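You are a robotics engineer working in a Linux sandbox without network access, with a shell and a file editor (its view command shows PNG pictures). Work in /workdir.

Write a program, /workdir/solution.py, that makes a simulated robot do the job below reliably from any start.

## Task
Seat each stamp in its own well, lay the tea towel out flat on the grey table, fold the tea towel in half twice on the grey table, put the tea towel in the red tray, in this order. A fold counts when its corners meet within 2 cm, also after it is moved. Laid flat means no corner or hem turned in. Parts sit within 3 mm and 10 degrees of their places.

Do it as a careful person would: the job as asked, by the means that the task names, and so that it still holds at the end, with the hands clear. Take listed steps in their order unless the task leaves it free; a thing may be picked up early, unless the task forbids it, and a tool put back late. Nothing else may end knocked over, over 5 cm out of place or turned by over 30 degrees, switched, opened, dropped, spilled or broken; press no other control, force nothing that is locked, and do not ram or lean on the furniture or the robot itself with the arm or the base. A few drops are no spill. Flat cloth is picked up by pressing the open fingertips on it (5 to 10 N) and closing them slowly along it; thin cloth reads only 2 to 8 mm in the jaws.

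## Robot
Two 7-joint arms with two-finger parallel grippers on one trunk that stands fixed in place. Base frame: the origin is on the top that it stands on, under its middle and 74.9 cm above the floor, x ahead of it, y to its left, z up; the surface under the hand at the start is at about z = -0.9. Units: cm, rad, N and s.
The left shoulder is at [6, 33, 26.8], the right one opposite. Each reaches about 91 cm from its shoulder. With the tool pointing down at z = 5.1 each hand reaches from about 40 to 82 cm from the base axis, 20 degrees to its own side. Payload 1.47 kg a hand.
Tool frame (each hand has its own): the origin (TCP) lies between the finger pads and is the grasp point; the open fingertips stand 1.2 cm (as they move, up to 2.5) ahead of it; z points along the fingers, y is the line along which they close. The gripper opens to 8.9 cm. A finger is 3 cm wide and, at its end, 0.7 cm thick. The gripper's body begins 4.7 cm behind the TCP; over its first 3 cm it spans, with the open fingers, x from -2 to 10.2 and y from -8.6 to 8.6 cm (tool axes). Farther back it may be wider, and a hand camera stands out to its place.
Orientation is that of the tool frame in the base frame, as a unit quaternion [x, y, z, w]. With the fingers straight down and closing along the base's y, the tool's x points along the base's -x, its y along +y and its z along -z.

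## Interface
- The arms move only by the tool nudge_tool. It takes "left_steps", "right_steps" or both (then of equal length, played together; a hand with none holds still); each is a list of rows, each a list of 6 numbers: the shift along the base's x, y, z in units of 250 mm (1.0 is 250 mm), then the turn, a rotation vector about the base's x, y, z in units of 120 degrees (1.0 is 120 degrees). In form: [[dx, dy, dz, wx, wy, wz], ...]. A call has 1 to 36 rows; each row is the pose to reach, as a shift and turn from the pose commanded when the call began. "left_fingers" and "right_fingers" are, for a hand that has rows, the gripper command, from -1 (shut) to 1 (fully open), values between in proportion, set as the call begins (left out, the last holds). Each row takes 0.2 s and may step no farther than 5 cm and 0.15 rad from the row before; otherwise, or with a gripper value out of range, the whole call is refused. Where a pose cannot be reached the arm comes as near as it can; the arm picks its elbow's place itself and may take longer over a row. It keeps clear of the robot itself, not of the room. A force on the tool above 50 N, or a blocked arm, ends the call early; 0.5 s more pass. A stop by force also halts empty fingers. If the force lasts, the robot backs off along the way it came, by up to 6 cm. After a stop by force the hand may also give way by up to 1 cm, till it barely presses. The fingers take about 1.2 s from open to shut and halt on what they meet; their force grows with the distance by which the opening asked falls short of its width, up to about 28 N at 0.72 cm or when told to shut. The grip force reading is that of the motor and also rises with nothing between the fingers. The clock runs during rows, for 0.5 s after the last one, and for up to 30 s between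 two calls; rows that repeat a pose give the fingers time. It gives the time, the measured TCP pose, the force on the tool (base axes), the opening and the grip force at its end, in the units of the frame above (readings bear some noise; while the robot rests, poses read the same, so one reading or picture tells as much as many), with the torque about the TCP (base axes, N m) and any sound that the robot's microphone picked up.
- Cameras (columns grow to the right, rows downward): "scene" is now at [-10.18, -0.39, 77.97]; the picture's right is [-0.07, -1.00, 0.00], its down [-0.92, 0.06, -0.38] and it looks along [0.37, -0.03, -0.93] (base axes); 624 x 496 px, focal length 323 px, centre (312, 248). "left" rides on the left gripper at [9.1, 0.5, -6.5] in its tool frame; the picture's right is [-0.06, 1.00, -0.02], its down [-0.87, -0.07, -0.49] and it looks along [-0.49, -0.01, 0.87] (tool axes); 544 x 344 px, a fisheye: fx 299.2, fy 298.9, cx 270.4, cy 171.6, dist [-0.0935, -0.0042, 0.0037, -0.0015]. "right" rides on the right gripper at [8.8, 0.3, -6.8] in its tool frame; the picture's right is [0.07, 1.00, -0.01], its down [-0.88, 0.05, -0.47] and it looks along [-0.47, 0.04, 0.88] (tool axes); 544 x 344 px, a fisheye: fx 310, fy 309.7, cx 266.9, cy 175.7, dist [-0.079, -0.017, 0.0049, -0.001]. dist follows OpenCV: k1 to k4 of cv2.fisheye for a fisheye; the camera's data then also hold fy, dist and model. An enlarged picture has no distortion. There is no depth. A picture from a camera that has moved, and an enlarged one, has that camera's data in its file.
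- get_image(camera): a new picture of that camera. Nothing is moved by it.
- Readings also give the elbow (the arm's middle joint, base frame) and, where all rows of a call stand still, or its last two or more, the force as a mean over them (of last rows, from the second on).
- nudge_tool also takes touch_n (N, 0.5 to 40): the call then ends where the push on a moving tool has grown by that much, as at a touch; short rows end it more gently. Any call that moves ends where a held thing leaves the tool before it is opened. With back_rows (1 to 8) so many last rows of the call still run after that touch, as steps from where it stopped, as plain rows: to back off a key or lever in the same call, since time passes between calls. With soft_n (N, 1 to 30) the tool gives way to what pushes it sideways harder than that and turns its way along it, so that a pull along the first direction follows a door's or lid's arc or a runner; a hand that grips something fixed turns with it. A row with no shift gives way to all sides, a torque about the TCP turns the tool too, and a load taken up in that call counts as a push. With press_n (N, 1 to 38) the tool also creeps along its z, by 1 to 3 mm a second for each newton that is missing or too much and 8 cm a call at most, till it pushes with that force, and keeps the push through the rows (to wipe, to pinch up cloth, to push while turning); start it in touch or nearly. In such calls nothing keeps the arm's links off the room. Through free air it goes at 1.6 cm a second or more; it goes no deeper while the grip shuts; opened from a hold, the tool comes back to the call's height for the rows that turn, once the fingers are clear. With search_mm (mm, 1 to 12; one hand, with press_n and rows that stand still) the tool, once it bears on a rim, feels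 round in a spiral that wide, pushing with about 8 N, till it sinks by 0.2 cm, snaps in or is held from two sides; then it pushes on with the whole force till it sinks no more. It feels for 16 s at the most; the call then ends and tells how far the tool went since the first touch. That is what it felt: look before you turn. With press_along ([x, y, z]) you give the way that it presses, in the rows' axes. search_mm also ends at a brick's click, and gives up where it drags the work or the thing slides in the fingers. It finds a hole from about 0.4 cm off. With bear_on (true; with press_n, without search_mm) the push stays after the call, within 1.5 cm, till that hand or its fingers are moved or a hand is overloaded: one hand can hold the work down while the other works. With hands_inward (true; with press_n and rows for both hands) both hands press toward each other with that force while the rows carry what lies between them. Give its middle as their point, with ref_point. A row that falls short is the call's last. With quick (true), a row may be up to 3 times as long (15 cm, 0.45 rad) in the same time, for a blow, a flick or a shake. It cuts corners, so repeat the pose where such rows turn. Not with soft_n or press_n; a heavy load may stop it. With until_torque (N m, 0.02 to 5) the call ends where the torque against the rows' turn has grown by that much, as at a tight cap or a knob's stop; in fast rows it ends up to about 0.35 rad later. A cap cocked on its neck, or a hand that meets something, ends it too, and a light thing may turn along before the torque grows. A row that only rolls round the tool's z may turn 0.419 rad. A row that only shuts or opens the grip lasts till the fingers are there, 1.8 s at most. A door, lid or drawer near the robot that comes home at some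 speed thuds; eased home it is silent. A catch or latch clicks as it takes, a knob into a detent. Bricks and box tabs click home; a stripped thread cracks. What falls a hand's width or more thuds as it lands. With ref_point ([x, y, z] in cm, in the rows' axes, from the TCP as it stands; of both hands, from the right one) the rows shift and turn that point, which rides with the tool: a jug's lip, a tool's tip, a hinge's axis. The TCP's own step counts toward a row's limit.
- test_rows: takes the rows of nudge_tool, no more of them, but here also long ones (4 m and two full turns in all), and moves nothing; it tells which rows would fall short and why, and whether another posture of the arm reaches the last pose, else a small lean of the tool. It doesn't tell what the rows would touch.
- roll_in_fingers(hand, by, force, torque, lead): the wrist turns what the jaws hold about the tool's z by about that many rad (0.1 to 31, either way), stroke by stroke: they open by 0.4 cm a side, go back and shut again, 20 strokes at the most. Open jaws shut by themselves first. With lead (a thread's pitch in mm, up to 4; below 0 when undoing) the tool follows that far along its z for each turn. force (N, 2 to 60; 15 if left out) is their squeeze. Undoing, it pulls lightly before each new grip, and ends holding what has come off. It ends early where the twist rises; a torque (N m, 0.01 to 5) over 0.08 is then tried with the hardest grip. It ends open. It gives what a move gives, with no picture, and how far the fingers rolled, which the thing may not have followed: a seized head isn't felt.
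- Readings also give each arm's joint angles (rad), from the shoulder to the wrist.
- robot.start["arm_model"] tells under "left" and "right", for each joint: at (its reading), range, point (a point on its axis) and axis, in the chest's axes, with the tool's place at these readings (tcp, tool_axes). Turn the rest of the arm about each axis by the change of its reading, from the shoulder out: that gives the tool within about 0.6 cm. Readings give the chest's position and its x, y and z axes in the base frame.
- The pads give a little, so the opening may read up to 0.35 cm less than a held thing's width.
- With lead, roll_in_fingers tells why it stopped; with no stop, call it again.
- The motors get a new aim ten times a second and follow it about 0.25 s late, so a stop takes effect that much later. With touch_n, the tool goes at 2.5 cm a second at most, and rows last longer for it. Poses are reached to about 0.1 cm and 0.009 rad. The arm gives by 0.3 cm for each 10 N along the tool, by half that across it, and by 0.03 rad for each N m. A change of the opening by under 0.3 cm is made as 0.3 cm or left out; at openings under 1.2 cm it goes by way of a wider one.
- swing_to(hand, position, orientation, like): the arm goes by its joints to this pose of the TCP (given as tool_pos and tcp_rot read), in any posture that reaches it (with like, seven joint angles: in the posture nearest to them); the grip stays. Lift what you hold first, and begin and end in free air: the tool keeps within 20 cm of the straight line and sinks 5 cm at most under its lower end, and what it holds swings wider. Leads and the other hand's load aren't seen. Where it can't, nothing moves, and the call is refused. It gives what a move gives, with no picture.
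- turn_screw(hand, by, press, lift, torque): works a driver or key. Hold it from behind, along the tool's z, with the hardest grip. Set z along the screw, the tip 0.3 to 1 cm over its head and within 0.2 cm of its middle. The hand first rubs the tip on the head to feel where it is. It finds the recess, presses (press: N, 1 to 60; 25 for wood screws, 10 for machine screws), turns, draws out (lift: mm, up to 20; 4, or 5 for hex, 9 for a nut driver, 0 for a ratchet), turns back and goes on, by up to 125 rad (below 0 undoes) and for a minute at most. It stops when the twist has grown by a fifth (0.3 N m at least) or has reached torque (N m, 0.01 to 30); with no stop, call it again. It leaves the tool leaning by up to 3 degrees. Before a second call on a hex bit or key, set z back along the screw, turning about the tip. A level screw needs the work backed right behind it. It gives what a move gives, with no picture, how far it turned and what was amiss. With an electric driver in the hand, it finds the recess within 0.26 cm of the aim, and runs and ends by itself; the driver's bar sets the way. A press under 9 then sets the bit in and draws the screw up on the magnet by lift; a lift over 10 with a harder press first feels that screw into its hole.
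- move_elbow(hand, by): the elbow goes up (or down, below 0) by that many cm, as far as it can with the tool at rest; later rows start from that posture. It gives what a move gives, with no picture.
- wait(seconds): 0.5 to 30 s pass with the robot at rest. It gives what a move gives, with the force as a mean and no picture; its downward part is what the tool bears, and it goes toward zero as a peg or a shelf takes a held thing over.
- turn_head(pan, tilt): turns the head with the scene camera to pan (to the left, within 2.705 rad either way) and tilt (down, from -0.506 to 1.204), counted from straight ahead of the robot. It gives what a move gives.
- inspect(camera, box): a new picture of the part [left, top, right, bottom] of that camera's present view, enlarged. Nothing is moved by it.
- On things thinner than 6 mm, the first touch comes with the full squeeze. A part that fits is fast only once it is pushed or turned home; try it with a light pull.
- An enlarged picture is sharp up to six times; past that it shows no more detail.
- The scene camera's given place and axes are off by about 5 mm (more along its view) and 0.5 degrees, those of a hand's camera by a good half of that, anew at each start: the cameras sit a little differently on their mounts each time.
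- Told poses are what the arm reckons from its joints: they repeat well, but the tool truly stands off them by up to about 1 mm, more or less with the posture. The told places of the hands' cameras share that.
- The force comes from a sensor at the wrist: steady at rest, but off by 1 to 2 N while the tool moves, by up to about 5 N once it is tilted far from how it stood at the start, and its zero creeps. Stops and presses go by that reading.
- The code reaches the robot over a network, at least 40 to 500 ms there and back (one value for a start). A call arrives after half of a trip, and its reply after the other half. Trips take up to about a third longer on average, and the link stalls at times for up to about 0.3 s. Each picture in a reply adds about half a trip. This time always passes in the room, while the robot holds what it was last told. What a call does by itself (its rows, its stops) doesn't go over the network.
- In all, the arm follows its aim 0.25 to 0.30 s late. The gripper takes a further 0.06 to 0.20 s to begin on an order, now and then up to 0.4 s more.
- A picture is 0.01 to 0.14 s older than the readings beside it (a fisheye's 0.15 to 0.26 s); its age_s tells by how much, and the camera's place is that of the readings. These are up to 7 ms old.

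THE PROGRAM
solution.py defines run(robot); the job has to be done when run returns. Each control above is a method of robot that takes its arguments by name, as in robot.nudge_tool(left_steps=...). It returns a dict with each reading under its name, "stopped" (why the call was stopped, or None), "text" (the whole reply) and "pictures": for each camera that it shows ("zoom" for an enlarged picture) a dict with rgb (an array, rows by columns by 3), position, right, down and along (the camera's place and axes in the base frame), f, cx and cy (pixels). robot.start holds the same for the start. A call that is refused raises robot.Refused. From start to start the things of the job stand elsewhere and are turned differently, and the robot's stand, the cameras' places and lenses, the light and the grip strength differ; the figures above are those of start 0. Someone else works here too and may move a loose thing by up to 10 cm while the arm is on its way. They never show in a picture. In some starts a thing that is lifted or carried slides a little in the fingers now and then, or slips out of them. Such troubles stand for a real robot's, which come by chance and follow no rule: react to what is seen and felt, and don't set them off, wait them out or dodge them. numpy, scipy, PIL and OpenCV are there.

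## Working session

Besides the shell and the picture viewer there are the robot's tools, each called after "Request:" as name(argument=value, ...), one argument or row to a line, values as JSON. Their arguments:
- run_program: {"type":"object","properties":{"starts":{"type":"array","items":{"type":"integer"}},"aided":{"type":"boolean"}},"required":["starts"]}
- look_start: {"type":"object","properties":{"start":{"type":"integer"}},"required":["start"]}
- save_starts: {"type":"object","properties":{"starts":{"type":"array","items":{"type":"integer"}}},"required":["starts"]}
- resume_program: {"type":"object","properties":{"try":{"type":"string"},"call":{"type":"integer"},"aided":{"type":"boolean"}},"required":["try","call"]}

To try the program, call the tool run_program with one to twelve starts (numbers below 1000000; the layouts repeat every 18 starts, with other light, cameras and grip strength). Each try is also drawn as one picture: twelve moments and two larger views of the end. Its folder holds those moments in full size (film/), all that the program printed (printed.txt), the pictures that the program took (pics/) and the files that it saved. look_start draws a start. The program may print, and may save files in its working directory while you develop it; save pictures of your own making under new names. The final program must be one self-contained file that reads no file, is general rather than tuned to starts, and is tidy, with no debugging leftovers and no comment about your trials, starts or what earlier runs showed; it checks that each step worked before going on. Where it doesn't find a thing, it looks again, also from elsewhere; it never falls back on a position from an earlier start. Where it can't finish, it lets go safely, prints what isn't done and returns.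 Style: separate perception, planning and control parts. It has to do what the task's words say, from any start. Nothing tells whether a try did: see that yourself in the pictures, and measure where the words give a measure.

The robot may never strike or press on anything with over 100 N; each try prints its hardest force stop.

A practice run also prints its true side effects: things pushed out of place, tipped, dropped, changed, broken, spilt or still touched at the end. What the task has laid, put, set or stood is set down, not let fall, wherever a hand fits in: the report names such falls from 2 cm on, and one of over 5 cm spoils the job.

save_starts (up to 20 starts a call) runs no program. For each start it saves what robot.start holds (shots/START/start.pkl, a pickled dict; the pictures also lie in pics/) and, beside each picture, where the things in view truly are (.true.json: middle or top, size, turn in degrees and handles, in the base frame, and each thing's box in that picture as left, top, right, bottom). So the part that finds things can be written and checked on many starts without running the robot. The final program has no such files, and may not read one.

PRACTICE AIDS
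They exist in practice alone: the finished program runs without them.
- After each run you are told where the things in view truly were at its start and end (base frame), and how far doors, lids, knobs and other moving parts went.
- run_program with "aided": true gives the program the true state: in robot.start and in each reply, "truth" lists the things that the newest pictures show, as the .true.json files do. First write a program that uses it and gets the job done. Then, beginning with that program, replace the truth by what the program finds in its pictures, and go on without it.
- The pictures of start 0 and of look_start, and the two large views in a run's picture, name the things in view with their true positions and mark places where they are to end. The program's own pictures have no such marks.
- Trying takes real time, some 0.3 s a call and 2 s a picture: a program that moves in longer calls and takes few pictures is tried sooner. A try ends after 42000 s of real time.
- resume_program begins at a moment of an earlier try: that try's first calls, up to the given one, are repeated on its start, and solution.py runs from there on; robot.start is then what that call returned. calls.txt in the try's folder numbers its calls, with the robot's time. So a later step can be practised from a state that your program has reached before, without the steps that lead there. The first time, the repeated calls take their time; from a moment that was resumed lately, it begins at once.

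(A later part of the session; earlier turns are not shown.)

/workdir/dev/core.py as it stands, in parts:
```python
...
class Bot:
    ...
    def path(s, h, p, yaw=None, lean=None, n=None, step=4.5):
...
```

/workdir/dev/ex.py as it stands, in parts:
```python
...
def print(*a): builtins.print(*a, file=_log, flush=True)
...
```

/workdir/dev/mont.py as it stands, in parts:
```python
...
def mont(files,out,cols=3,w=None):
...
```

```bash
cd /workdir && cat src/h_job.py && cat src/z_run.py && cat dev/mont.py
```

```text
# ======================================================================================
# The job: getting to know the workplace
# ======================================================================================

TOUCH_GIVE = 0.1      # how far the arm gives at a light touch


class Bench:
    """The robot at its table, and what it has found out about both."""

    def __init__(self, robot):
        self.arms = Arms(robot)
        self.cameras = Cameras(self.arms)
        self.table = None     # its outline
        self.board = None     # the outline of the board under the stamp holder
        self.z = 0.0          # the table's height

    def over(self, p, height):
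        return at(p, self.z + height)

    def park(self, hands=HANDS, aside=30):
        self.arms.move({hand: Pose(self.over((46, aside * SIDE[hand]), 24), 0.6 * SIDE[hand]) for hand in hands})

    def overview(self, camera="scene"):
        return self.cameras.plan(camera, self.over((38, 0), 0), np.array([34, 70]), 0.25)

    def get_to_know(self):
        for aside in (30, 45, 20):
            self.park(aside=aside)
            plan = self.overview()
            bare = bare_table(plan)
            if plan.area(bare) > 1000:
                break
            self.cameras.greys.clear()
        else:
            raise Setback("the table is not in sight")
        self.table = find_table(plan)
        self.arms.wall = self.table.edge(-1)
        holder = find_holder(plan, (self.table.depth(plan.xy) > 9) & (plan.xy[..., 1] < 10))
        if holder:
            self.board = board_under(holder)
            bare &= self.board.depth(plan.xy) < 0
        spot = free_spot(plan, bare & (plan.xy[..., 0] > 18) & (norm(plan.xy - SHOULDER["right"]) > 22), (28, -14))
        for hand in HANDS:
            own = self.overview(hand)
            where = plan.grown(bare, -3) & own.seen & (own.light > 0.7 * np.median(own.light[bare & own.seen]))
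            where &= own.light <= max(GLARE, np.percentile(own.light[where], 3))
            self.cameras.greys[hand] = tuple(np.median(chroma(np.log(own.rgb[where] + 4.0)), 1))
        self._feel_table("right", spot)

    def _feel_table(self, hand, spot):
        arms = self.arms
        arms.move({hand: [Pose(self.over(spot, height), azimuth(hand, spot)) for height in (14, TIP + 1.5)]}, opening=0)
        if not arms.shift([hand], -4 * UP, step=0.15, touch_n=3):
            raise Setback("the table was not felt")
        self.z = (arms.position(hand) + TIP * arms.axes(hand)[:, 2])[2] + TOUCH_GIVE
        arms.go(hand, self.over(spot, 14), opening=FULL_OPENING)


# ======================================================================================
# The job: the stamps
# ======================================================================================

class Stamps:
    """Seats each stamp in its well, with the right hand."""

    HAND = "right"

    def __init__(self, bench):
        self.bench, self.arms, self.cameras = bench, bench.arms, bench.cameras
        self.holder = None    # its top face
        self.seated = {}      # the faces of the stamps that were seen to sit in their wells
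        self.doubts = dict.fromkeys(SHAPES, 0)      # how often in a row a close look has not shown it upright

    def run(self):
        if self.holder is None:
            self._measure_holder()
        tries, placed = dict.fromkeys(SHAPES, 0), {}
        while True:
            stamps, toppled, spare = self._survey({**placed, **self.seated})
            wells = self._inspect_holder(stamps)
            stamps.update(self.seated)
            waiting = [shape for shape in SHAPES if shape not in self.seated and tries[shape] < 14]
            if not waiting:
                break
            shape = min(waiting, key=lambda one: tries[one] + awkwardness(one, stamps, wells, self.holder))
            tries[shape], placed = tries[shape] + 1, {}
            with suppress(Setback):
                if shape in stamps:
                    knobs = knobs_around(shape, stamps) + ([toppled.place] if toppled else [])
                    placed[shape] = self._place(shape, stamps[shape], wells.get(shape), spare, knobs, tries[shape])
                else:
                    self.doubts[shape] = 0
                    self._rescue(toppled, stamps, spare, tries[shape] % 3 - 1)
            self._let_go()
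        if len(self.seated) < len(SHAPES):
            raise Setback("not seated: " + ", ".join(shape.name for shape in SHAPES if shape not in self.seated))

    def _view(self, target, distance, slant, reach, cell, yaw=0.0, lean=(0.0, 0.0), opening=FULL_OPENING, hand=HAND):
        self.arms.move({hand: viewpoint(hand, target, distance, slant, yaw, lean)}, opening=opening)
        return self.cameras.plan(hand, target, reach, cell)

    def _wide_views(self):
        """Plans of the board and then of the table around it, with the cells that lie on the table."""
        targets = [(38, -35), (48, -52), (31, -54), (31, -35), (32, -12), (42, 6), (48, -15)]
        for target in ([self.bench.board.point(0.35, 0)] if self.bench.board else []) + targets:
            with suppress(Setback):
                plan = self._view(self.bench.over(target, 2), 36, 0.36, 23, 0.1)
                yield plan, self.bench.table.depth(plan.xy) > -1

    def _measure_holder(self):
        """See the wells from all sides; that tells where they are and how the camera sits."""
        for plan, on_table in self._wide_views():
            box = find_holder(plan, on_table)
            if not box:
                continue
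            sightings = self._sight_wells(self.HAND, box)
            if sum(len(wells) > 1 for _, wells in sightings) < 4:
                continue
            error, places, misfit = calibrate(sightings, {})
            if misfit < 2:
                self.cameras.errors[self.HAND] = error
                self.holder = holder_face(places, sightings, error)
                self.bench.board = board_under(box)
                return self._measure_other_camera(box, places)
        raise Setback("the stamp holder was not found")

    def _measure_other_camera(self, box, places):
        hand = OTHER[self.HAND]
        self.bench.park([self.HAND], 52)
        with suppress(Setback):
            error, _, misfit = calibrate(self._sight_wells(hand, box), places)
            if misfit < 2:
                self.cameras.errors[hand] = error
        self.bench.park([hand])

    def _sight_wells(self, hand, box):
        plans = [self._view(self.bench.over(box.centre, 2), distance, 0.35, 10.5, 0.04, yaw, lean, hand=hand)
                 for distance, yaw, lean in WELL_VIEWS[hand]]
        return [(plan.view, find_wells(plan)) for plan in plans]

    def _survey(self, stamps):
        """Where the holder and the other stamps are now, any toppled one, and a spare place to put one down."""
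        looks, spare = [], None
        for plan, on_table in self._wide_views():
            if spare is None:
                box = find_holder(plan, on_table)
                if box:
                    self.holder = self.holder._replace(centre=at(box.centre, self.holder.centre[2]), yaw=box.yaw)
                    self.bench.board = board_under(box)
                spare = spare_place(plan, on_table, self.bench.board.point(0.4, 0.3))
            allowed = clear_of_towel(plan, on_table)
            found = find_stamps(plan, allowed, self.holder.scale, stamps)
            stamps = {shape: face for shape, face in found.items() if shape in stamps or self.doubts[shape] < 2}
            if len(stamps) == len(SHAPES):
                return stamps, None, spare
            looks.append((plan, allowed & self._beside_holder(plan)))
        glimpses = (find_toppled(plan, clear_of_stamps(plan, allowed, stamps)) for plan, allowed in looks)
        return stamps, max(filter(None, glimpses), key=lambda toppled: toppled.score, default=None), spare

    def _beside_holder(self, plan):
        holder = Box(self.holder.centre[:2], HOLDER_SIZE * self.holder.scale, self.holder.yaw)
        return (self.bench.table.depth(plan.xy) > 0.5) & (holder.depth(plan.xy) < -1.0)

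    def _inspect_holder(self, stamps):
        """Look at the holder until each well is seen empty or with its stamp seated. Gives the empty ones."""
        holder, wells, sightings = self.holder, {}, {shape: [] for shape in SHAPES}
        height = (BASE_HEIGHT - WELL_DEPTH) * holder.scale
        for yaw, lean in ((0, (0, 0)), (0, (0, 0.45)), (0, (0, -0.45)), (1.5, (0, 0))):
            plan = self._view(holder.centre, 22 + 2 * yaw, 0.3, 11, 0.04, yaw, lean)
            wells = {**find_wells(plan, holder), **wells}
            self.seated = {shape: face for shape, face in self.seated.items() if shape not in wells}
            for shape in stamps.keys() - wells.keys() - self.seated.keys():
                place = at(stamps[shape].centre, holder.centre[2] + height)
                detail = Plan(plan.view, place, 3.5, 0.03, plan.grey, False)
                sightings[shape] += filter(None, [sight_stamp(detail, shape)])
                face = locate_stamp(shape, sightings[shape], holder.scale)
                if face and sits_in_well(face, holder):
                    self.seated[shape] = face
            if len(wells) + len(self.seated) == len(SHAPES):
                break
        return wells

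    def _place(self, shape, stamp, well, spare, knobs, tries):
        """Seat the stamp; if it covers its well or does not go in, put it on the spare place. Gives where it went."""
        aside = (well or stamp)._replace(centre=at(spare, self.holder.centre[2]), lean=np.zeros(2))
        hold = self._pick(shape, stamp, well or aside, SPINS[(tries - 1) % len(SPINS)])
        if not (well and self._seat(hold, well, knobs, tries)):
            self._carry(hold, aside, knobs)
        return self._held_face(hold)

    def _pick(self, shape, stamp, goal, spin):
        """Look at the stamp from above and from the side, and take it by its knob."""
        arms, hand, scale = self.arms, self.HAND, self.holder.scale
        self.doubts[shape] += 1
        hold, stamp = plan_hold(hand, shape, stamp._replace(lean=np.zeros(2)), goal, spin)
        above = sight_stamp(self._view(stamp.centre, 16, 0.2, 3.5, 0.02, hold.pose(stamp).yaw, opening=3.4), shape)
        seen = above and fit_face(shape, [above], match_face(shape, above, scale, PLAY, 0.5), PLAY,
                                  height=0.5, lean=0.1)
        if seen is None or seen.support < 0.3:
            raise Setback("the stamp does not stand here")
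        hold, seen = plan_hold(hand, shape, seen._replace(lean=np.zeros(2)), goal, spin)
        self._near(hold.pose(seen, 3.6), 3.4)
        stamp = locate_stamp(shape, [above, sight_stamp(self.cameras.plan(hand, seen.centre, 3.2, 0.02), shape)], scale)
        if stamp is None or stamp.support < 0.35:
            raise Setback("the stamp has moved")
        self.doubts[shape] = 0
        if sits_in_well(stamp, self.holder):
            self.seated[shape] = stamp
            raise Setback("the stamp is already seated")
        hold, stamp = plan_hold(hand, shape, stamp, goal, spin)
        self._near(hold.pose(stamp, 2.9), 2.9)
        if arms.move({hand: hold.pose(stamp)}, step=0.5, touch_n=5):
            if (self._held_face(hold).centre - stamp.centre) @ stamp.up > 0.8:
                raise Setback("the fingers met something")
        arms.stay([hand], 0)
        self._check_hold()
        return hold

    def _near(self, pose, opening):
        if self.arms.move({self.HAND: pose}, step=0.5, opening=opening, touch_n=8):
            raise Setback("the fingers met something")

    def _check_hold(self):
        if not 0.9 < self.arms.opening(self.HAND) < 2.2:
            raise Setback("the stamp is not in the fingers")

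    def _held_face(self, hold):
        return hold.face(self.arms.position(self.HAND), self.arms.axes(self.HAND), self.holder.scale)

    def _carry(self, hold, goal, knobs):
        """Take the stamp to just over the goal, as low as the other stamps allow."""
        start, rise = self._held_face(hold), BASE_HEIGHT * goal.scale + 1.3
        turn = low_detour(start.centre[:2], goal.centre[:2], knobs)
        z = max(goal.centre[2] + rise + (KNOB_HEIGHT * goal.scale if turn is None else 0), start.centre[2] + 1.2)
        way = [start._replace(centre=at(start.centre, z), lean=goal.lean), goal._replace(centre=at(goal.centre, z))]
        if turn is not None:
            way.insert(1, goal._replace(centre=at(turn, z)))
        poses = [hold.pose(start, 1.0)] + [hold.pose(face) for face in way] + [hold.pose(goal, rise)]
        self.arms.move({self.HAND: poses}, step=1.8)
        self._check_hold()

    def _seat(self, hold, well, knobs, tries):
        """Lower the stamp into its well, feeling for it if it lands on the rim. Tells whether it went in."""
        def depth():
            return BASE_HEIGHT * well.scale - (self._held_face(hold).centre - well.centre) @ well.up

        self._carry(hold, well, knobs)
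        self.arms.move({self.HAND: hold.pose(well, -0.3)}, step=0.25, touch_n=3)
        self.arms.stay([self.HAND], rows=4, press_n=4, press_along=[0, 0, -1])
        touched = depth()
        if touched < 0.45 + 0.1 * tries:
            self.arms.stay([self.HAND], rows=2, press_n=6, search_mm=4, press_along=[0, 0, -1])
        return depth() > min(0.52, touched + 0.35)

    def _rescue(self, glimpse, stamps, spare, variant):
        """Look closely for a stamp on its side: where one was glimpsed beside the holder, or else on the holder."""
        if glimpse:
            plan = self._view(self.bench.over(glimpse.place - 1.5 * direction(glimpse.yaw), 2), 18, 0.15, 6, 0.06)
            free = clear_of_stamps(plan, self._beside_holder(plan), stamps)
            toppled = find_toppled(plan, free)
            if toppled and (variant == 0 or knob_lies_free(plan, free, toppled)):
                return self._stand_up(toppled, spare)
            if toppled:
                return self._lift_off(toppled._replace(place=toppled.place - 2.5 * direction(toppled.yaw)), spare)
        yaws = np.linspace(-2.5, 2.5, 6) + 0.25 * variant
        plans = [self._view(self.holder.centre + 1.3 * UP, 26, 0.6, 11, 0.06, yaw) for yaw in yaws]
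        toppled = find_rubber(plans, stamps)
        if toppled is None:
            raise Setback("a stamp is not in sight")
        self._lift_off(toppled._replace(place=toppled.place + turned((0, 0.7 * variant), toppled.yaw)), spare)

    def _grope(self, place, yaw, clearance):
        """Lower the open fingers there until they touch, and shut them just above."""
        arms, hand = self.arms, self.HAND
        arms.move({hand: [Pose(self.bench.over(place, height), yaw) for height in (14, 10)]}, opening=3.8)
        arms.shift([hand], -8 * UP, step=0.4, touch_n=3)
        arms.shift([hand], clearance * UP)
        arms.stay([hand], 0)
        self._check_hold()

    def _lift_off(self, toppled, spare):
        """A toppled stamp that is hemmed in is taken by the rim of its foot, and brought to the spare place."""
        over, ahead = self.bench.over, azimuth(self.HAND, toppled.place)
        self._grope(toppled.place, ahead + wrap(toppled.yaw + np.pi / 2 - ahead, np.pi), 0.35)
        way = [Pose(over(toppled.place, 11.5)), Pose(over(spare, 11.5)), Pose(over(spare, 9))]
        self.arms.move({self.HAND: way}, step=2)

    def _stand_up(self, toppled, spare):
        """Take a toppled stamp by its knob, and tilt the hand until the stamp settles on its foot."""
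        arms, hand, over = self.arms, self.HAND, self.bench.over
        ahead = azimuth(hand, toppled.place)
        self._grope(toppled.place, ahead + np.clip(wrap(toppled.yaw - ahead), -2.95, 2.95), 0.1)
        behind, flat = spare - (0, 1.5), (0.0, 1.33)
        arms.move({hand: [Pose(over(toppled.place, 10)), Pose(over(spare, 10), np.pi / 2),
                          Pose(over(behind, 10), np.pi / 2, flat)]}, step=2)
        arms.shift([hand], -7.3 * UP, step=0.3, touch_n=2)
        arms.stay([hand], 3.2, rows=4)
        away = [arms.shifted(hand, np.array([0, -4, up])) for up in (2.5, 7)]
        arms.move({hand: away + [Pose(over(behind, 14), 0.0)]}, step=3)

    def _let_go(self):
        """Set down what is still held, open and rise."""
        arms, hand = self.arms, self.HAND
        if hand in arms.gripping:
            if arms.opening(hand) > 0.5 and arms.force(hand)[2] < 1.5:
                with suppress(Setback):
                    arms.shift([hand], -7 * UP, step=0.3, touch_n=3)
            arms.stay([hand], arms.opening(hand) + 1.3)
        arms.shift([hand], 4 * UP, step=2)



# ======================================================================================
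# The job as a whole
# ======================================================================================

STEPS = ("seat the stamps", "lay the towel out flat", "fold it once", "fold it again", "put it in the tray")
TROUBLES = (Setback, ValueError, IndexError, cv2.error)      # a picture that shows too little can make a fit fail


class Job:
    """Takes the steps in their order and keeps track of those that stand done."""

    def __init__(self, robot):
        self.bench = Bench(robot)
        self.stamps, self.tray = Stamps(self.bench), Tray(self.bench)
        self.done = []

    def work(self):
        self.bench.get_to_know()
        self.stamps.run()
        self.done = [STEPS[0]]
        spreading, folding = Spreading(self.bench, self.tray), Folding(self.bench, self.tray)
        for attempt in range(12):
            try:
                sheet = spreading.run(handled=attempt > 0)
                self.done.append(STEPS[1])
                for name, step in zip(STEPS[2:], (folding.first_fold, folding.second_fold, folding.put_in_tray)):
                    sheet = step(sheet)
                    self.done.append(name)
                return
            except TROUBLES as trouble:
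                print(f"Starting over with the towel: {trouble}.")
            del self.done[1:]
            folding.let_go()
            with suppress(*TROUBLES):
                folding.take_from_tray()
        raise Setback("the towel could not be folded and put away")

    def check_stamps(self):
        """See that the stamps still sit in their wells."""
        if self.done:
            self.done.remove(STEPS[0])
            self.stamps.run()
            self.done.append(STEPS[0])


def run(robot):
    job = Job(robot)
    for part in (job.work, job.tray.put_back, job.check_stamps, job.bench.park):
        try:
            part()
        except TROUBLES as trouble:
            print(f"Gave up: {trouble}.")
    undone = [step for step in STEPS if step not in job.done]
    print(f"Not done: {', '.join(undone)}." if undone else "All steps are done.")
import sys,cv2,numpy as np,glob,os
def mont(files,out,cols=3,w=None):
    ims=[]
    for f in files:
        im=cv2.imread(f) if isinstance(f,str) else f
        if w: im=cv2.resize(im,(w,int(im.shape[0]*w/im.shape[1])),interpolation=cv2.INTER_AREA)
        if isinstance(f,str): cv2.putText(im,os.path.basename(f)[:-4],(4,14),0,0.45,(0,255,255),1)
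        ims.append(im)
    H=max(i.shape[0] for i in ims);W=max(i.shape[1] for i in ims)
    cols=min(cols,len(ims))
    rows=(len(ims)+cols-1)//cols
    g=np.zeros((rows*H,cols*W,3),np.uint8)
    for k,i in enumerate(ims): g[k//cols*H:k//cols*H+i.shape[0],k%cols*W:k%cols*W+i.shape[1]]=i
    cv2.imwrite(out,g)
if __name__=='__main__':
    mont(sys.argv[4:],sys.argv[1],int(sys.argv[2]),int(sys.argv[3]) or None)
```

```bash
cd /workdir && python3 - <<'E'
import re
for s in range(144,156):
    L=[l.split() for l in open(f'runs/071_start{s}/calls.txt')]
    code={'get_image':'g','nudge_tool':'n','wait':'w','inspect':'I','test_rows':'t','swing_to':'S','move_elbow':'E','turn_head':'H'}
    print(s,''.join(code.get(l[3],'?') for l in L)[:300])
    print([' '.join(l) for l in L if len(l)>4][:5])
E
```

```text
144 gggnnwIwIwInnnnwInwInwInwInwInwInwInnnwInwISnnwInwInwInwInnnnnnnnnwInwInwInwISnwInwInnnnnnnnnwInwInwISnwInwInnnnnnnnnwInwInwInwInwInnnnnnnnnnnwInwInwInwInwInnnnnnnnnnnnwInwInwInwInwInnwInwInwInwInnnnnnnnnwInwInwInwInwInnnnnnnwInwInwInwInnnnnnnnwInwInnnnnnnnnnnnnnnnnwInwInnnnnnnnnnnnnnnnnnnwISnnnnnnn
[]
145 gggnnwIwIwInnnnwInwInwInwInwInwInwInnnwInwISnnwInwInwInwInnnnnnnnnnnwInwInwInwInwInnnnnnnnnnnwInwInwInwInwInnnnnnnnnwInwInwInwInwInnnnnnnnnwInwInwInwInwInnnnnnnnnwInwInwInwInwInnnnnnnnnnnwInwInwInwInwInnnnnnnwInwInwInwInnnnnnnnwInwInnnnnnnnnnnnnnnnnwInwInnnnnnnnnnnnnnnnnnnwInnnnnnnnnnnnnnnnnnnnnnwIn
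[]
146 gggnnwIwIwISnnnnwInwInwISnwInwInwISnwInnnwInwISnnwInwInwInwInnnnnnnnnwInwInwISnwInwInnnnnnnnnnnwInwInwInwInwInnnnnnnnnwInwInwInwInwInnnnnnnnnwInwInwInwInwInnnnnnnnnnnwInwInwInwInwInnnnnnnnnnnwInwInwISnwInwInnnnnnnwInwInwInwInnnnnnnnwInwISnnnnnnnnnnnnnnnnnwInwInnnnnnnnnnnnnnnnnnnwInnnnnnnnnnnnwInnnnn
[]
147 gggnnwIwIwInnnnwInwInwInwInwInwInwInnnwInwInnwInwInwInwInnnnnnnnnnnwInwInwInwInwInnnnnnnnnnnwInwInwInwInwInnnnnnnnnnnwInwInwInwInwInnnnnnnnnwInwInwInwInwInnnnnnnnnwInwInwInwInwInnnnnnnnnwInwInwISnwInwInnnnnnnwInwInwInwISnnnnnnnnwInwISnnnnnnnnnnnnnnnnnwInwInnnnnnnnnnnnnnnnnnnwInnnnnnnnnnnnnnnnnnnnnnw
[]
148 gggnnwIwIwInnnnwInwInwInwInwInwInwInnnwInwISnnwInwInwInwInnnnnnnnnnwInwInwInwInwInnnnnnnnnnwInwInwInwInwInwInwInnnnnnnnwInwInwInwInnnnnnnnnnwInwInwInwInwInnnnnnnnnwInwInwInwInwInnnnnnnnnnwInwInwISnwInwInnnnnnnnnwInwInwInwInwInnnnnnnnnwInwInwInwInwInnnnnnnwInwInwInwInnnnnnnnwInwISnnnnnnnnnnnnnnnnnwIn
[]
149 gggnnwIwIwInnnnwInwInwInwInwInwInwInnnwInwISnnwInwInwInwInnnnnnnnnnnwInwInwInwInwInnnnnnnnnwInwInwInwInwInnnnnnnnnwInwInwInwInwInnnnnnnnnwInwInwInwInwInnnnnnnnnwInwInwInwInwInnnnnnnnnnwInwInwInwInwInnnnnnnwInwInwInwInnnnnnnnwInwInnnnnnnnnnnnnnnnnwInwInnnnnnnnnnnnnnnnnnnwInnnnnnnnnnnnwInnnnnnnnnnnnwI
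[]
150 gggnnwIwIwInnnnwInwInwInwInwInwInwInnnwInwISnnwInwInwInwInnnnnnnwInwInwInwInwInwInwISnwInwInwInnnnnnnnSnnwInwInwInwInnnnnnnnnnnwInwInwInwInwInnnnnnnnnwInwInwInwInwInnnnnnnnnwInwInwInwInwInnnnnnnnnnwInwInwInwInwInnnnnnnnnwInwInwInwInwInnnnnnnnnwInwInwInwInwInnnnnnnwInwInwInwInnnnnnnnwInwInnnnnnnnnnnn
[]
151 gggnnwIwIwInnnnwInwInwInwInwInwInwInnnwInwISnnwInwInwInwInnnnnnnnnwInwInwISnwInwInnnnnnnnnwInwInwInwInwInnnnnnnnnwInwInwInwInwInnnnnnnnnnnwInwInwInwInwInnnnnnnnnwInwInwInwInwInnnnnnnnnwInwInwInwInwInnnnnnnwInwInwInwInnnnnnnnwInwISnnnnnnnnnnnnnnnnnwInwInnnnnnnnnnnnnnnnnnnwInnnnnnnnnnnnwInnnnnnnnnnnnw
[]
152 gggnnwIwIwInnnnwInwInwInwInwInwInwInnnwInwISnnwInwInwInwInnnnnnnnnwInwInwInwInwInnnnnnnnnwInwInwInwInwInnnnnnnnnwInwInwInwInwInnnnnnnnnwInwInwInwInwInnnnnnnnnwInwInwISnwInwInnnnnnnnnwInwInwInwInwInnnnnnnwInwInwInwInnnnnnnnwInwISnnnnnnnnnnnnnnnnnwInwInnnnnnnnnnnnnnnnnnnwInnnnnnnnnnnnnnnnnnnnnnwInnnnn
[]
153 gggnnwIwIwInnnnwInwInwInwInwInwInwInnnwInwISnnwInwInwInwInnwInwInwInwInnnnnnnnnnnwInwInwInwInwInnnnnnnnnwInwInwInwInwInnnnnnnnnwInwInwInwInwInnnnnnnnnwInwInwInwInwInnnnnnnnnwInwInwInwInwInnnnnnnnnwInwInwInwInwInnnnnnnwInwInwInwInnnnnnnnwInwInnnnnnnnnnnnnnnnnwInwInnnnnnnnnnnnnnnnnnnwISnnnnnnnnnnnnwIn
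[]
154 gggnnwIwIwInnnSnwInwInwISnwInwInwInwInnnwInwISnnwInwInwInwInnnnnnnnnwInwInwInwInwInnnnnnnnnnwInwInwInwInwInnnnnnnnnnwInwInwISnwInwInnnnnnnnnwInwInwInwInwInnnnnnnnnwInwInwInwInwInnnnnnnnnwInwInwInwInwInnnnnnnwInwInwInwInnnnnnnnwInwInnnnnnnnnnnnnnnnnwInwInnnnnnnnnnnnnnnnnnnwInnnnnnnnnnnnwInnnnnnnnnnnn
[]
155 gggnnwIwIwInnnnwInwInwInwInwInwInwInnnwInwISnnwInwInwInwInnnnnnnnnnnwInwInwInwInwInnnnnnnnnnnwInwInwISnwInwInnnnnnnnnnnwInwInwInwInwInnnnnnnnnnnwInwInwInwInwInnnnnnnnnwInwInwInwInwInnnnnnnnnnnnwInwInwISnwInwInnnnnnnwInwInwInwInnnnnnnnwInwISnnnnnnnnnnnnnnnnnwInwInnnnnnnnnnnnnnnnnnnwInnnnnnnnnnnnnnnnn
[]
```

```bash
cd /workdir && mkdir -p /tmp/m && python3 - <<'E'
import sys,glob,os
sys.path.insert(0,'dev')
from mont import mont
for s,lo,hi in ((150,45,125),(148,45,150)):
    fs=[f for f in sorted(glob.glob(f'runs/071_start{s}/pics/*_zoom.png'))]
    print(s,[os.path.basename(f)[:3] for f in fs])
    mont(fs[12:36],f'/tmp/m/s{s}.png',6,260)
E
```

```text
150 ['008', '010', '012', '020', '024', '028', '031', '035', '038', '042', '049', '053', '059', '063', '067', '071', '082', '085', '089', '092', '096', '099', '103', '108', '111', '115', '131', '135', '138', '142', '157', '160', '163', '167', '170', '182', '186', '189', '192', '196', '208', '211', '214', '218', '221', '234', '237', '241', '244', '247', '259', '262', '265', '268', '272', '284', '287', '290', '293', '296', '306', '309', '312', '315', '326', '329', '351', '354', '376', '391', '406', '418', '423', '425', '441', '443', '446', '448', '465', '476', '490', '494', '496', '513', '515', '518', '520', '536', '544', '556', '559', '569', '572', '576', '580', '582', '610', '613', '616', '619', '628', '631', '634', '637']
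148 ['008', '010', '012', '020', '024', '028', '031', '035', '038', '042', '049', '053', '059', '063', '066', '070', '085', '089', '092', '096', '099', '114', '118', '121', '125', '128', '132', '135', '147', '150', '153', '157', '171', '174', '177', '181', '184', '196', '200', '203', '206', '209', '223', '226', '229', '233', '237', '249', '252', '255', '258', '261', '273', '276', '280', '283', '286', '296', '299', '302', '305', '316', '319', '340', '344', '366', '402', '417', '428', '434', '436', '451', '453', '456', '458', '474', '486', '499', '504', '506', '521', '523', '526', '528', '544', '553', '565', '569', '578', '581', '586', '590', '592', '619', '622', '625', '628', '637', '640', '643', '646']
```

View /tmp/m/s150.png

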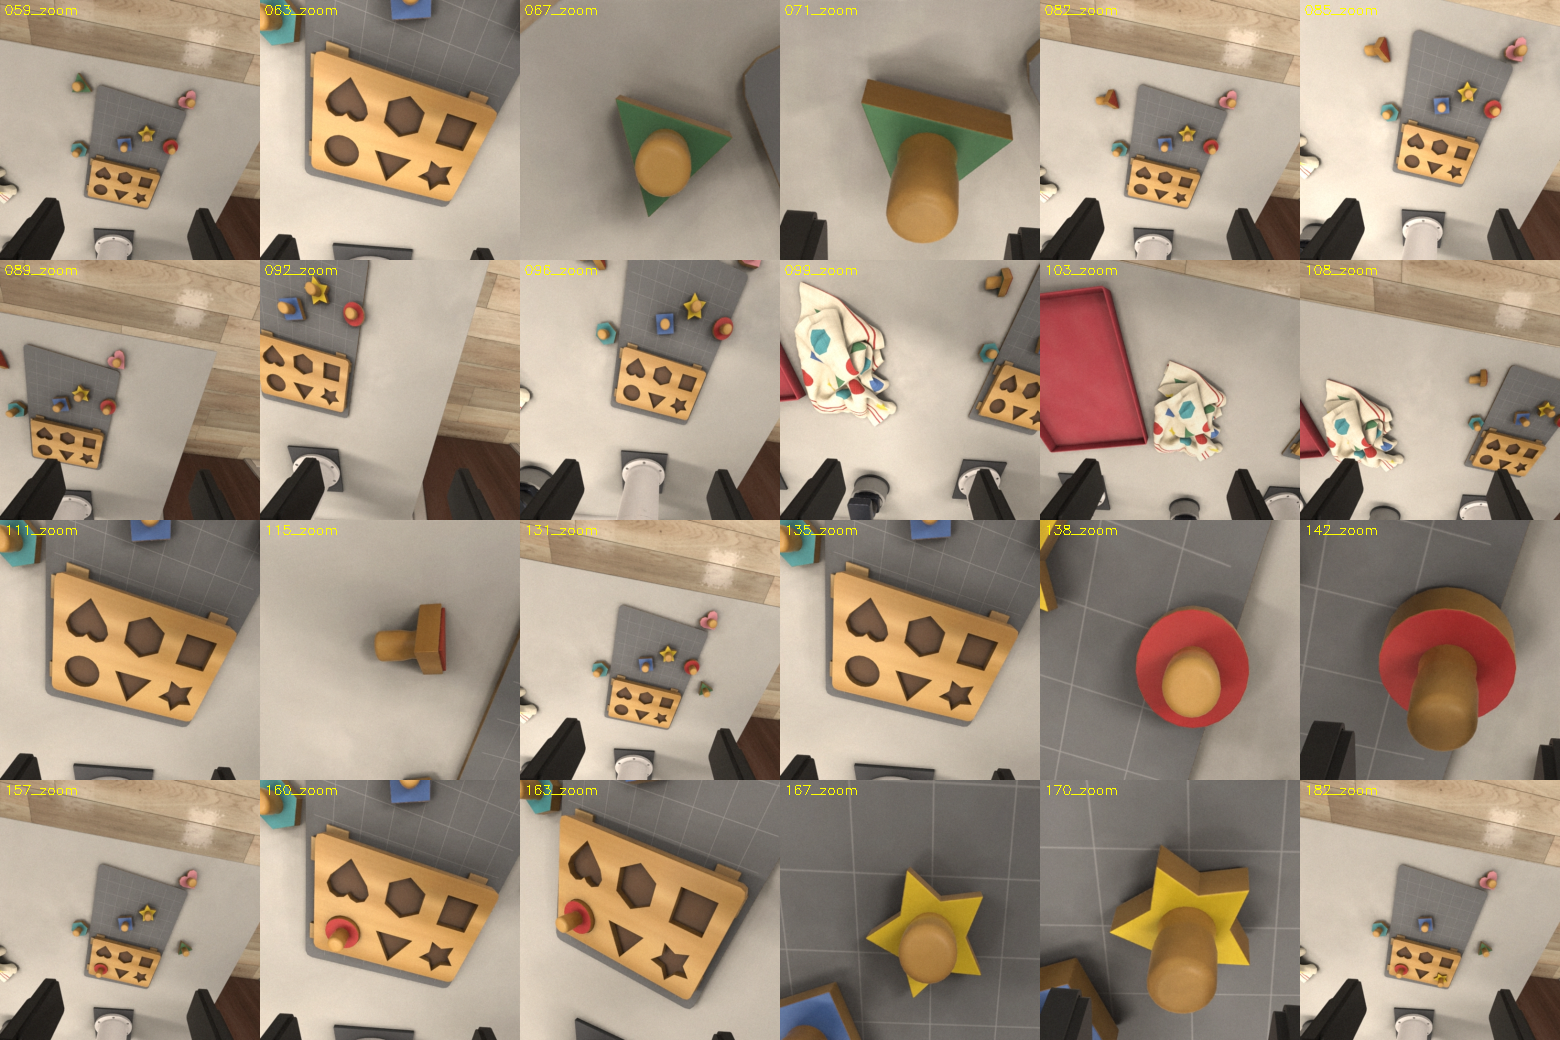

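View /tmp/m/s148.png

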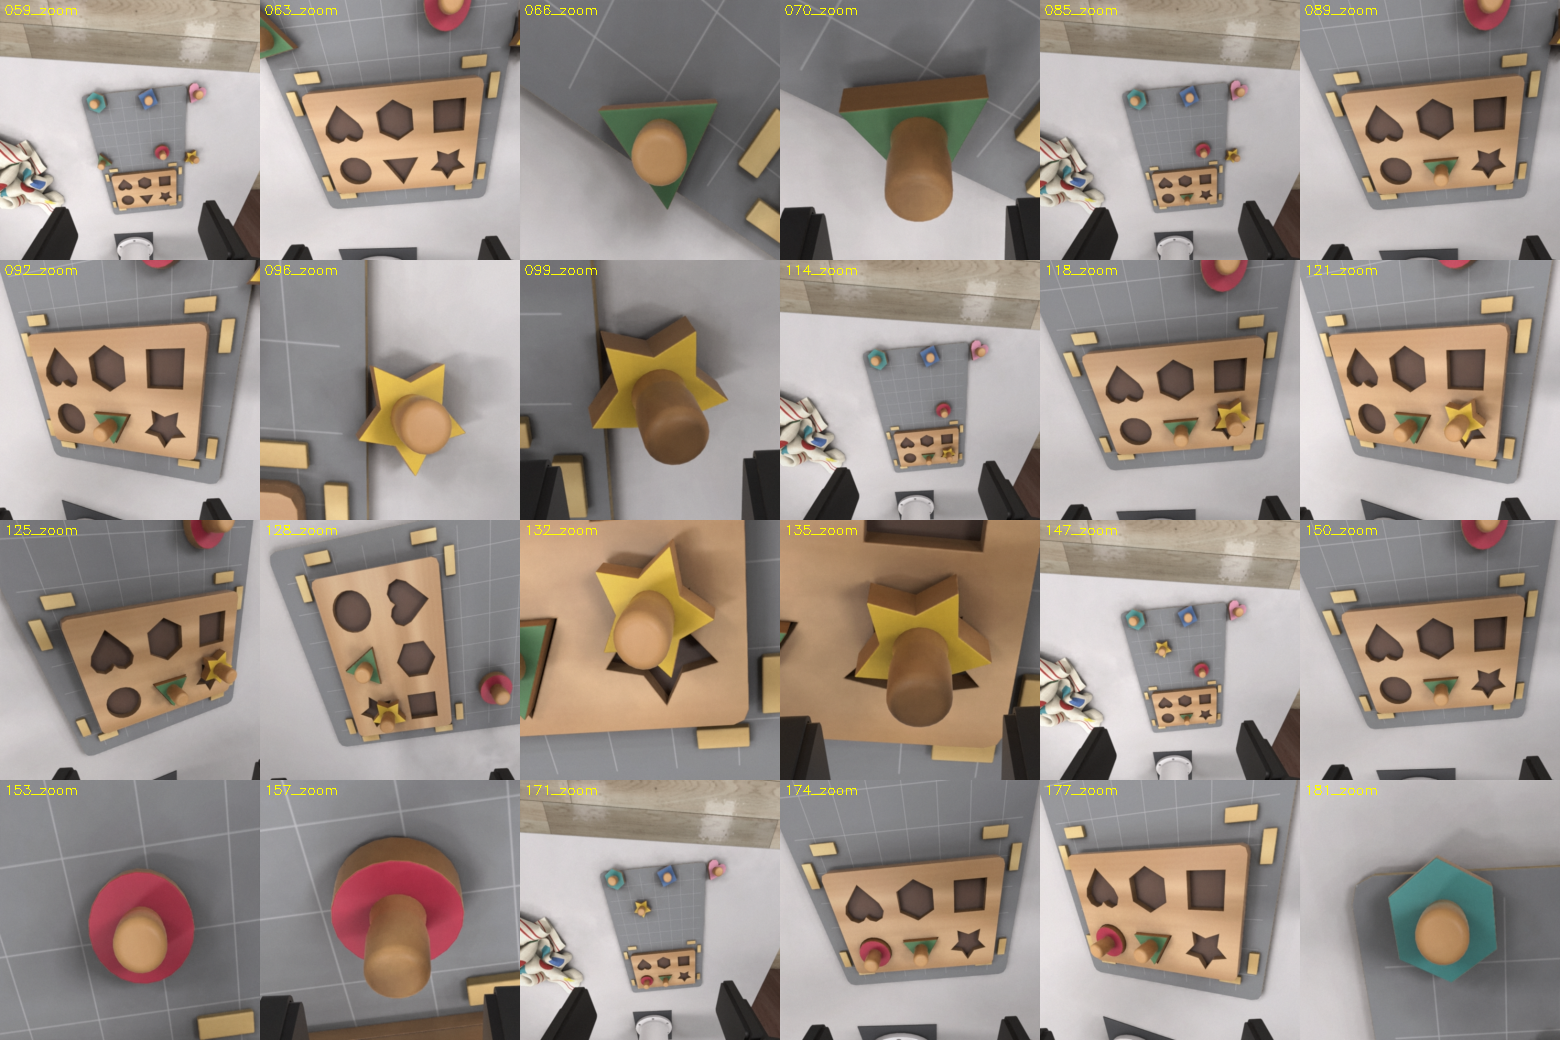

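```bash
cd /workdir && python3 - <<'E'
import sys,glob,os,cv2
sys.path.insert(0,'dev')
from mont import mont
ims=[];ims2=[]
for s in range(144,156):
    fs=sorted(glob.glob(f'runs/071_start{s}/pics/*_zoom.png'))
    im=cv2.imread(fs[-1]); im=cv2.resize(im,(390,390),interpolation=cv2.INTER_AREA); cv2.putText(im,str(s),(4,18),0,0.6,(0,255,255),2); ims.append(im)
mont(ims,'/tmp/m/holders.png',4)
fs=sorted(glob.glob('runs/071_start155/pics/*_zoom.png'))
mont(fs[46:],'/tmp/m/t155.png',9,175)
E
sed -n '/^class Folding/,$p' src/i_towel.py
```

```text
class Folding(Towel):
    """Folds the towel and carries it. All its layers are taken at once, by scooping them up at the table's edge."""

    def first_fold(self, flat):
        self._fold(FLAT, flat, HANDS)
        return self._crease(HALVED, FLAT.scoop, print_row_shows)

    def second_fold(self, half):
        self._fold(HALVED, half, ["left"])
        return self._crease(QUARTERED, HALVED.scoop, stripes_show)

    def put_in_tray(self, packet):
        """Turn the folded towel round, take it by its open end and lay it into the tray."""
        arms, scoop = self.arms, QUARTERED.scoop
        self.bench.park()
        self._slide(QUARTERED, packet.rolled(2))
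        tray = self.tray.present()
        self._take_far_edge(QUARTERED, self.measure())
        span = norm(self._tips("left") - self._tips("right"))
        arms.move({hand: scoop.way(hand, self._tips(hand), self.bench.table.yaw, PEELING) for hand in HANDS}, step=2)
        feet = {hand: self.over(tray.point(1, 0) + turned((-6.2, SIDE[hand] * span / 2), tray.yaw), TRAY_FLOOR)
                for hand in HANDS}
        for stops in (LAYING[:1], LAYING[1:]):
            arms.move({hand: scoop.way(hand, feet[hand], tray.yaw, stops) for hand in HANDS}, step=1.5)
            arms.stay(HANDS, rows=3)
            self.check()
        self._release(scoop, tray.yaw, OFF_THE_LOAD)
        hems = {hand: feet[hand] + at(1.5 * direction(tray.yaw), QUARTERED.height) for hand in HANDS}
        self._pat(scoop, tray.yaw, hems)
        self._check_load()

    def take_from_tray(self):
        """Bring a towel that landed badly in the tray back onto the table."""
        self.tray.find()
        if self.tray.load:
            self.arms.move({"left": [Pose(self.over(self.tray.load.centre, z), 0.0) for z in (14, 4.4)]}, 3, WIDE_PINCH)
            self.press_on(["left"], 6)
            if self.pinch(["left"]):
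                way = [Pose(self.over(point, 42)) for point in (self.tray.load.centre, self.spot(22))]
                self.arms.move({"left": way}, 3)
            self.let_go()

    def _check_load(self):
        self.tray.find()
        load = self.tray.load
        if not (load and np.abs(load.size - QUARTERED.size).max() < 1.8
                and stripes_show(self.tray.plan, Sheet(load.corners(), np.zeros(4), 0.0).rolled(2))):
            raise Setback("the towel does not lie folded in the tray")

    @staticmethod
    def _in_shape(stage, sheet):
        sheet = stage.facing(sheet)
        if sheet is None:
            raise Setback("the towel's corners do not meet")
        return sheet

    def _tips(self, hand):
        return self.arms.position(hand) + tip_ahead(self.arms.opening(hand)) * self.arms.axes(hand)[:, 2]

    def _goal(self, stage):
        """Where the middle of the towel's far edge has to lie."""
        return self.spot(EDGE_GAP, 0 if stage is FLAT else -self.lane)

    def _fold(self, stage, sheet, guides):
        """Lay the far hem onto the near one, in line with the corners that the guiding hands see.

        The hem is carried taut, or its middle would droop backward, and is eased just before it lands.
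        """
        def swing(part, ease):
            ways = {hand: turned(self._inset(hand, near[hand]) - starts[hand][:2], -yaw) for hand in HANDS}
            aside = np.mean([ways[hand][1] for hand in guides])
            feet = {hand: starts[hand] + at(turned((ways[hand][0] + HEM_REACH, aside - SIDE[hand] * ease), yaw), 0)
                    for hand in HANDS}
            arms.move({hand: scoop.folding_arc(hand, starts[hand], feet[hand], yaw)[part] for hand in HANDS}, step=2)
            self.check()

        scoop, near = self._take_far_edge(stage, sheet)
        arms, yaw, give = self.arms, self.bench.table.yaw, 0.006 * stage.size[1]
        arms.move({hand: arms.shifted(hand, at(turned((0, 5 * give * SIDE[hand]), yaw), 0)) for hand in HANDS},
                  step=0.1, touch_n=1.8)
        starts = {hand: self.over(self._tips(hand), 0.5 + 1.7 * stage.height) for hand in HANDS}
        for part in (slice(8), slice(8, 11)):
            swing(part, give)
            near.update(self._corners_seen(stage, near, -1))
        swing(slice(11, None), 1.6 * give)
        self._lay_lip(scoop, yaw, self._release(scoop, yaw, OFF_THE_FOLD))

    def _crease(self, stage, scoop, hem_shows):
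        """See that the new fold has come out well, and press both its ends flat."""
        sheet = self.measure()
        self._in_shape(stage, sheet)
        if not hem_shows(self.plan, sheet):
            raise Setback("the hem lies turned back")
        self.bench.park()
        ends = {hand: self.over(sheet.inside(corner, 1.3), stage.height) for hand, corner in zip(HANDS, (0, 3))}
        self._pat(scoop, sheet.yaw, ends)
        return self._in_shape(stage, self.measure())

    def _pat(self, scoop, yaw, points):
        self.arms.move({hand: scoop.way(hand, points[hand], yaw, ((0, 6, 0), (0, 0.3, 0))) for hand in HANDS}, 3, 1.25)
        self.press_on(HANDS, 6)
        self.arms.shift(HANDS, 6 * UP, step=3)

    def _take_far_edge(self, stage, sheet):
        """Bring the towel to the table's edge and scoop it up there.

        Gives the scoop and, for each hand, where the near corner on its side then lies.
        """
        for _ in range(5):
            sheet, edge, yaw = self._in_shape(stage, sheet), self.bench.table.edge(1), self.bench.table.yaw
            far = dict(zip(HANDS, sheet.corners[[0, 3]]))
            self.bench.park()
            off_edge = max(abs(edge.distance(far[hand]) - EDGE_GAP) for hand in HANDS)
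            if off_edge > 0.6 or norm(sheet.point(1, 0) - self._goal(stage)) > 3:
                self._slide(stage, sheet)
            else:
                tips = {hand: self.over(edge.foot(self._inset(hand, far[hand]), 0.35), 0) for hand in HANDS}
                scoop = stage.scoop.within_reach(tips, yaw)
                self._astride(scoop, far, 6)
                far = self._corners_seen(stage, far, 1)
                if len(far) == len(HANDS):
                    behind = np.clip(edge.distance(list(far.values())) - EDGE_GAP, -1.0, 1.3)
                    scoop = scoop._replace(lip=scoop.lip + behind.mean())
                    self._astride(scoop, far, 5)
                    self._astride(scoop, far, stage.height + 0.2)
                    drawn = sheet._replace(corners=sheet.corners - (EDGE_GAP + scoop.lip) * edge.normal)
                    if self._scoop(scoop):
                        return scoop, dict(zip(HANDS, drawn.corners[1:3]))
                    self.arms.stay(HANDS, 6.5)
                    self.arms.shift(HANDS, 6 * UP, step=2)
                    self.bench.park()
                    self._slide(stage, drawn)
            sheet = self.measure()
        raise Setback("the towel does not come to the table's edge")

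    def _corners_seen(self, stage, expected, end):
        """Those of the far (1) or near (-1) corners that the hands' cameras find near where they are expected."""
        seen = {}
        for hand in HANDS:
            with suppress(Setback):
                plan = self.cameras.plan(hand, self.over(expected[hand], 0.7 * stage.height), 9, 0.06)
                seen[hand] = corner_near(self.outline(plan, flat=True), expected[hand],
                                         turned(np.diag((end, SIDE[hand])), self.bench.table.yaw))
        return {hand: corner for hand, corner in seen.items() if corner is not None}

    def _slide(self, stage, sheet):
        """Press the spread fingertips on the towel and slide it, until its far edge lies along the table's."""
        def route(hand, shares, z):
            return [Pose(at(middle + share * shift + turned(points[hand] - middle, share * turn), z),
                         sheet.yaw + share * turn) for share in shares]

        arms, opening, middle = self.arms, 7.0, sheet.point(0, 0)
        points = {hand: sheet.point(*place) for hand, place in stage.presses.items()}
        turn = wrap(self.bench.table.yaw - sheet.yaw - 0.8) + 0.8
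        shift = self._goal(stage) - turned(sheet.point(1, 0) - middle, turn) - middle
        arms.move({hand: route(hand, [0], self.bench.z + 10) for hand in points}, opening=opening)
        arms.move({hand: route(hand, [0], self.bench.z + tip_ahead(opening) + 0.9) for hand in points}, step=3)
        self.press_on(points, 4)
        shares = np.linspace(0, 1, 2 + int(abs(turn) / 0.12))[1:]
        arms.move({hand: route(hand, shares, arms.position(hand)[2]) for hand in points}, step=1.5, press_n=4)
        arms.shift(points, 6 * UP, step=3)

    def _inset(self, hand, corner):
        return corner + turned((0, -SIDE[hand] * FINGER_WIDTH / 2), self.bench.table.yaw)

    def _astride(self, scoop, corners, height):
        table = self.bench.table
        hems = {hand: self.over(table.edge(1).foot(self._inset(hand, corners[hand]), EDGE_GAP), height)
                for hand in HANDS}
        self.arms.move({hand: scoop.astride(hand, hems[hand], table.yaw) for hand in HANDS}, 3, scoop.opening)

    def _scoop(self, scoop):
        """The near finger draws the hem over the table's edge, and the far one turns it up between the pads.

        The far one keeps close to the edge, so that no layer can sag into the gap.
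        """
        arms, edge = self.arms, self.bench.table.edge(1)
        self.press_on(HANDS, 5)
        for width, gap in zip(np.linspace(scoop.opening, 1.25, 6)[1:], (0.4, 0.35, 0.3, 0.25, 0.1)):
            inside = width / 2 * np.cos(scoop.lean) - gap
            arms.move({hand: arms.shifted(hand, at((inside - edge.distance(self._tips(hand))) * edge.normal, 0))
                       for hand in HANDS}, 0.4, width, press_n=5)
        return self.shut_and_lift(HANDS) and all(arms.opening(hand) < JAMMED for hand in HANDS)

    def _release(self, scoop, yaw, stops):
        """Open wide and leave so that the rear fingers brush the upturned hem down. Gives where they held it."""
        feet = {hand: self._tips(hand) for hand in HANDS}
        self.arms.stay(HANDS, 2.5)
        self.arms.move({hand: scoop.way(hand, feet[hand], yaw, stops, 6.5) for hand in HANDS}, 1.0, 6.5)
        return feet

    def _lay_lip(self, scoop, yaw, feet):
        """Stroke the hem that the fingers held at those points flat."""
        lean = 0.08
        for up, step in ((4.5, 2), (-0.2, 1.5)):
            self.arms.move({hand: scoop.pose(hand, feet[hand] + at(turned((3.0, 0.3 * SIDE[hand]), yaw), up), yaw, lean)
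                            for hand in HANDS}, step, 1.25)
        self.sweep(HANDS, at(-direction(yaw), lean))
```

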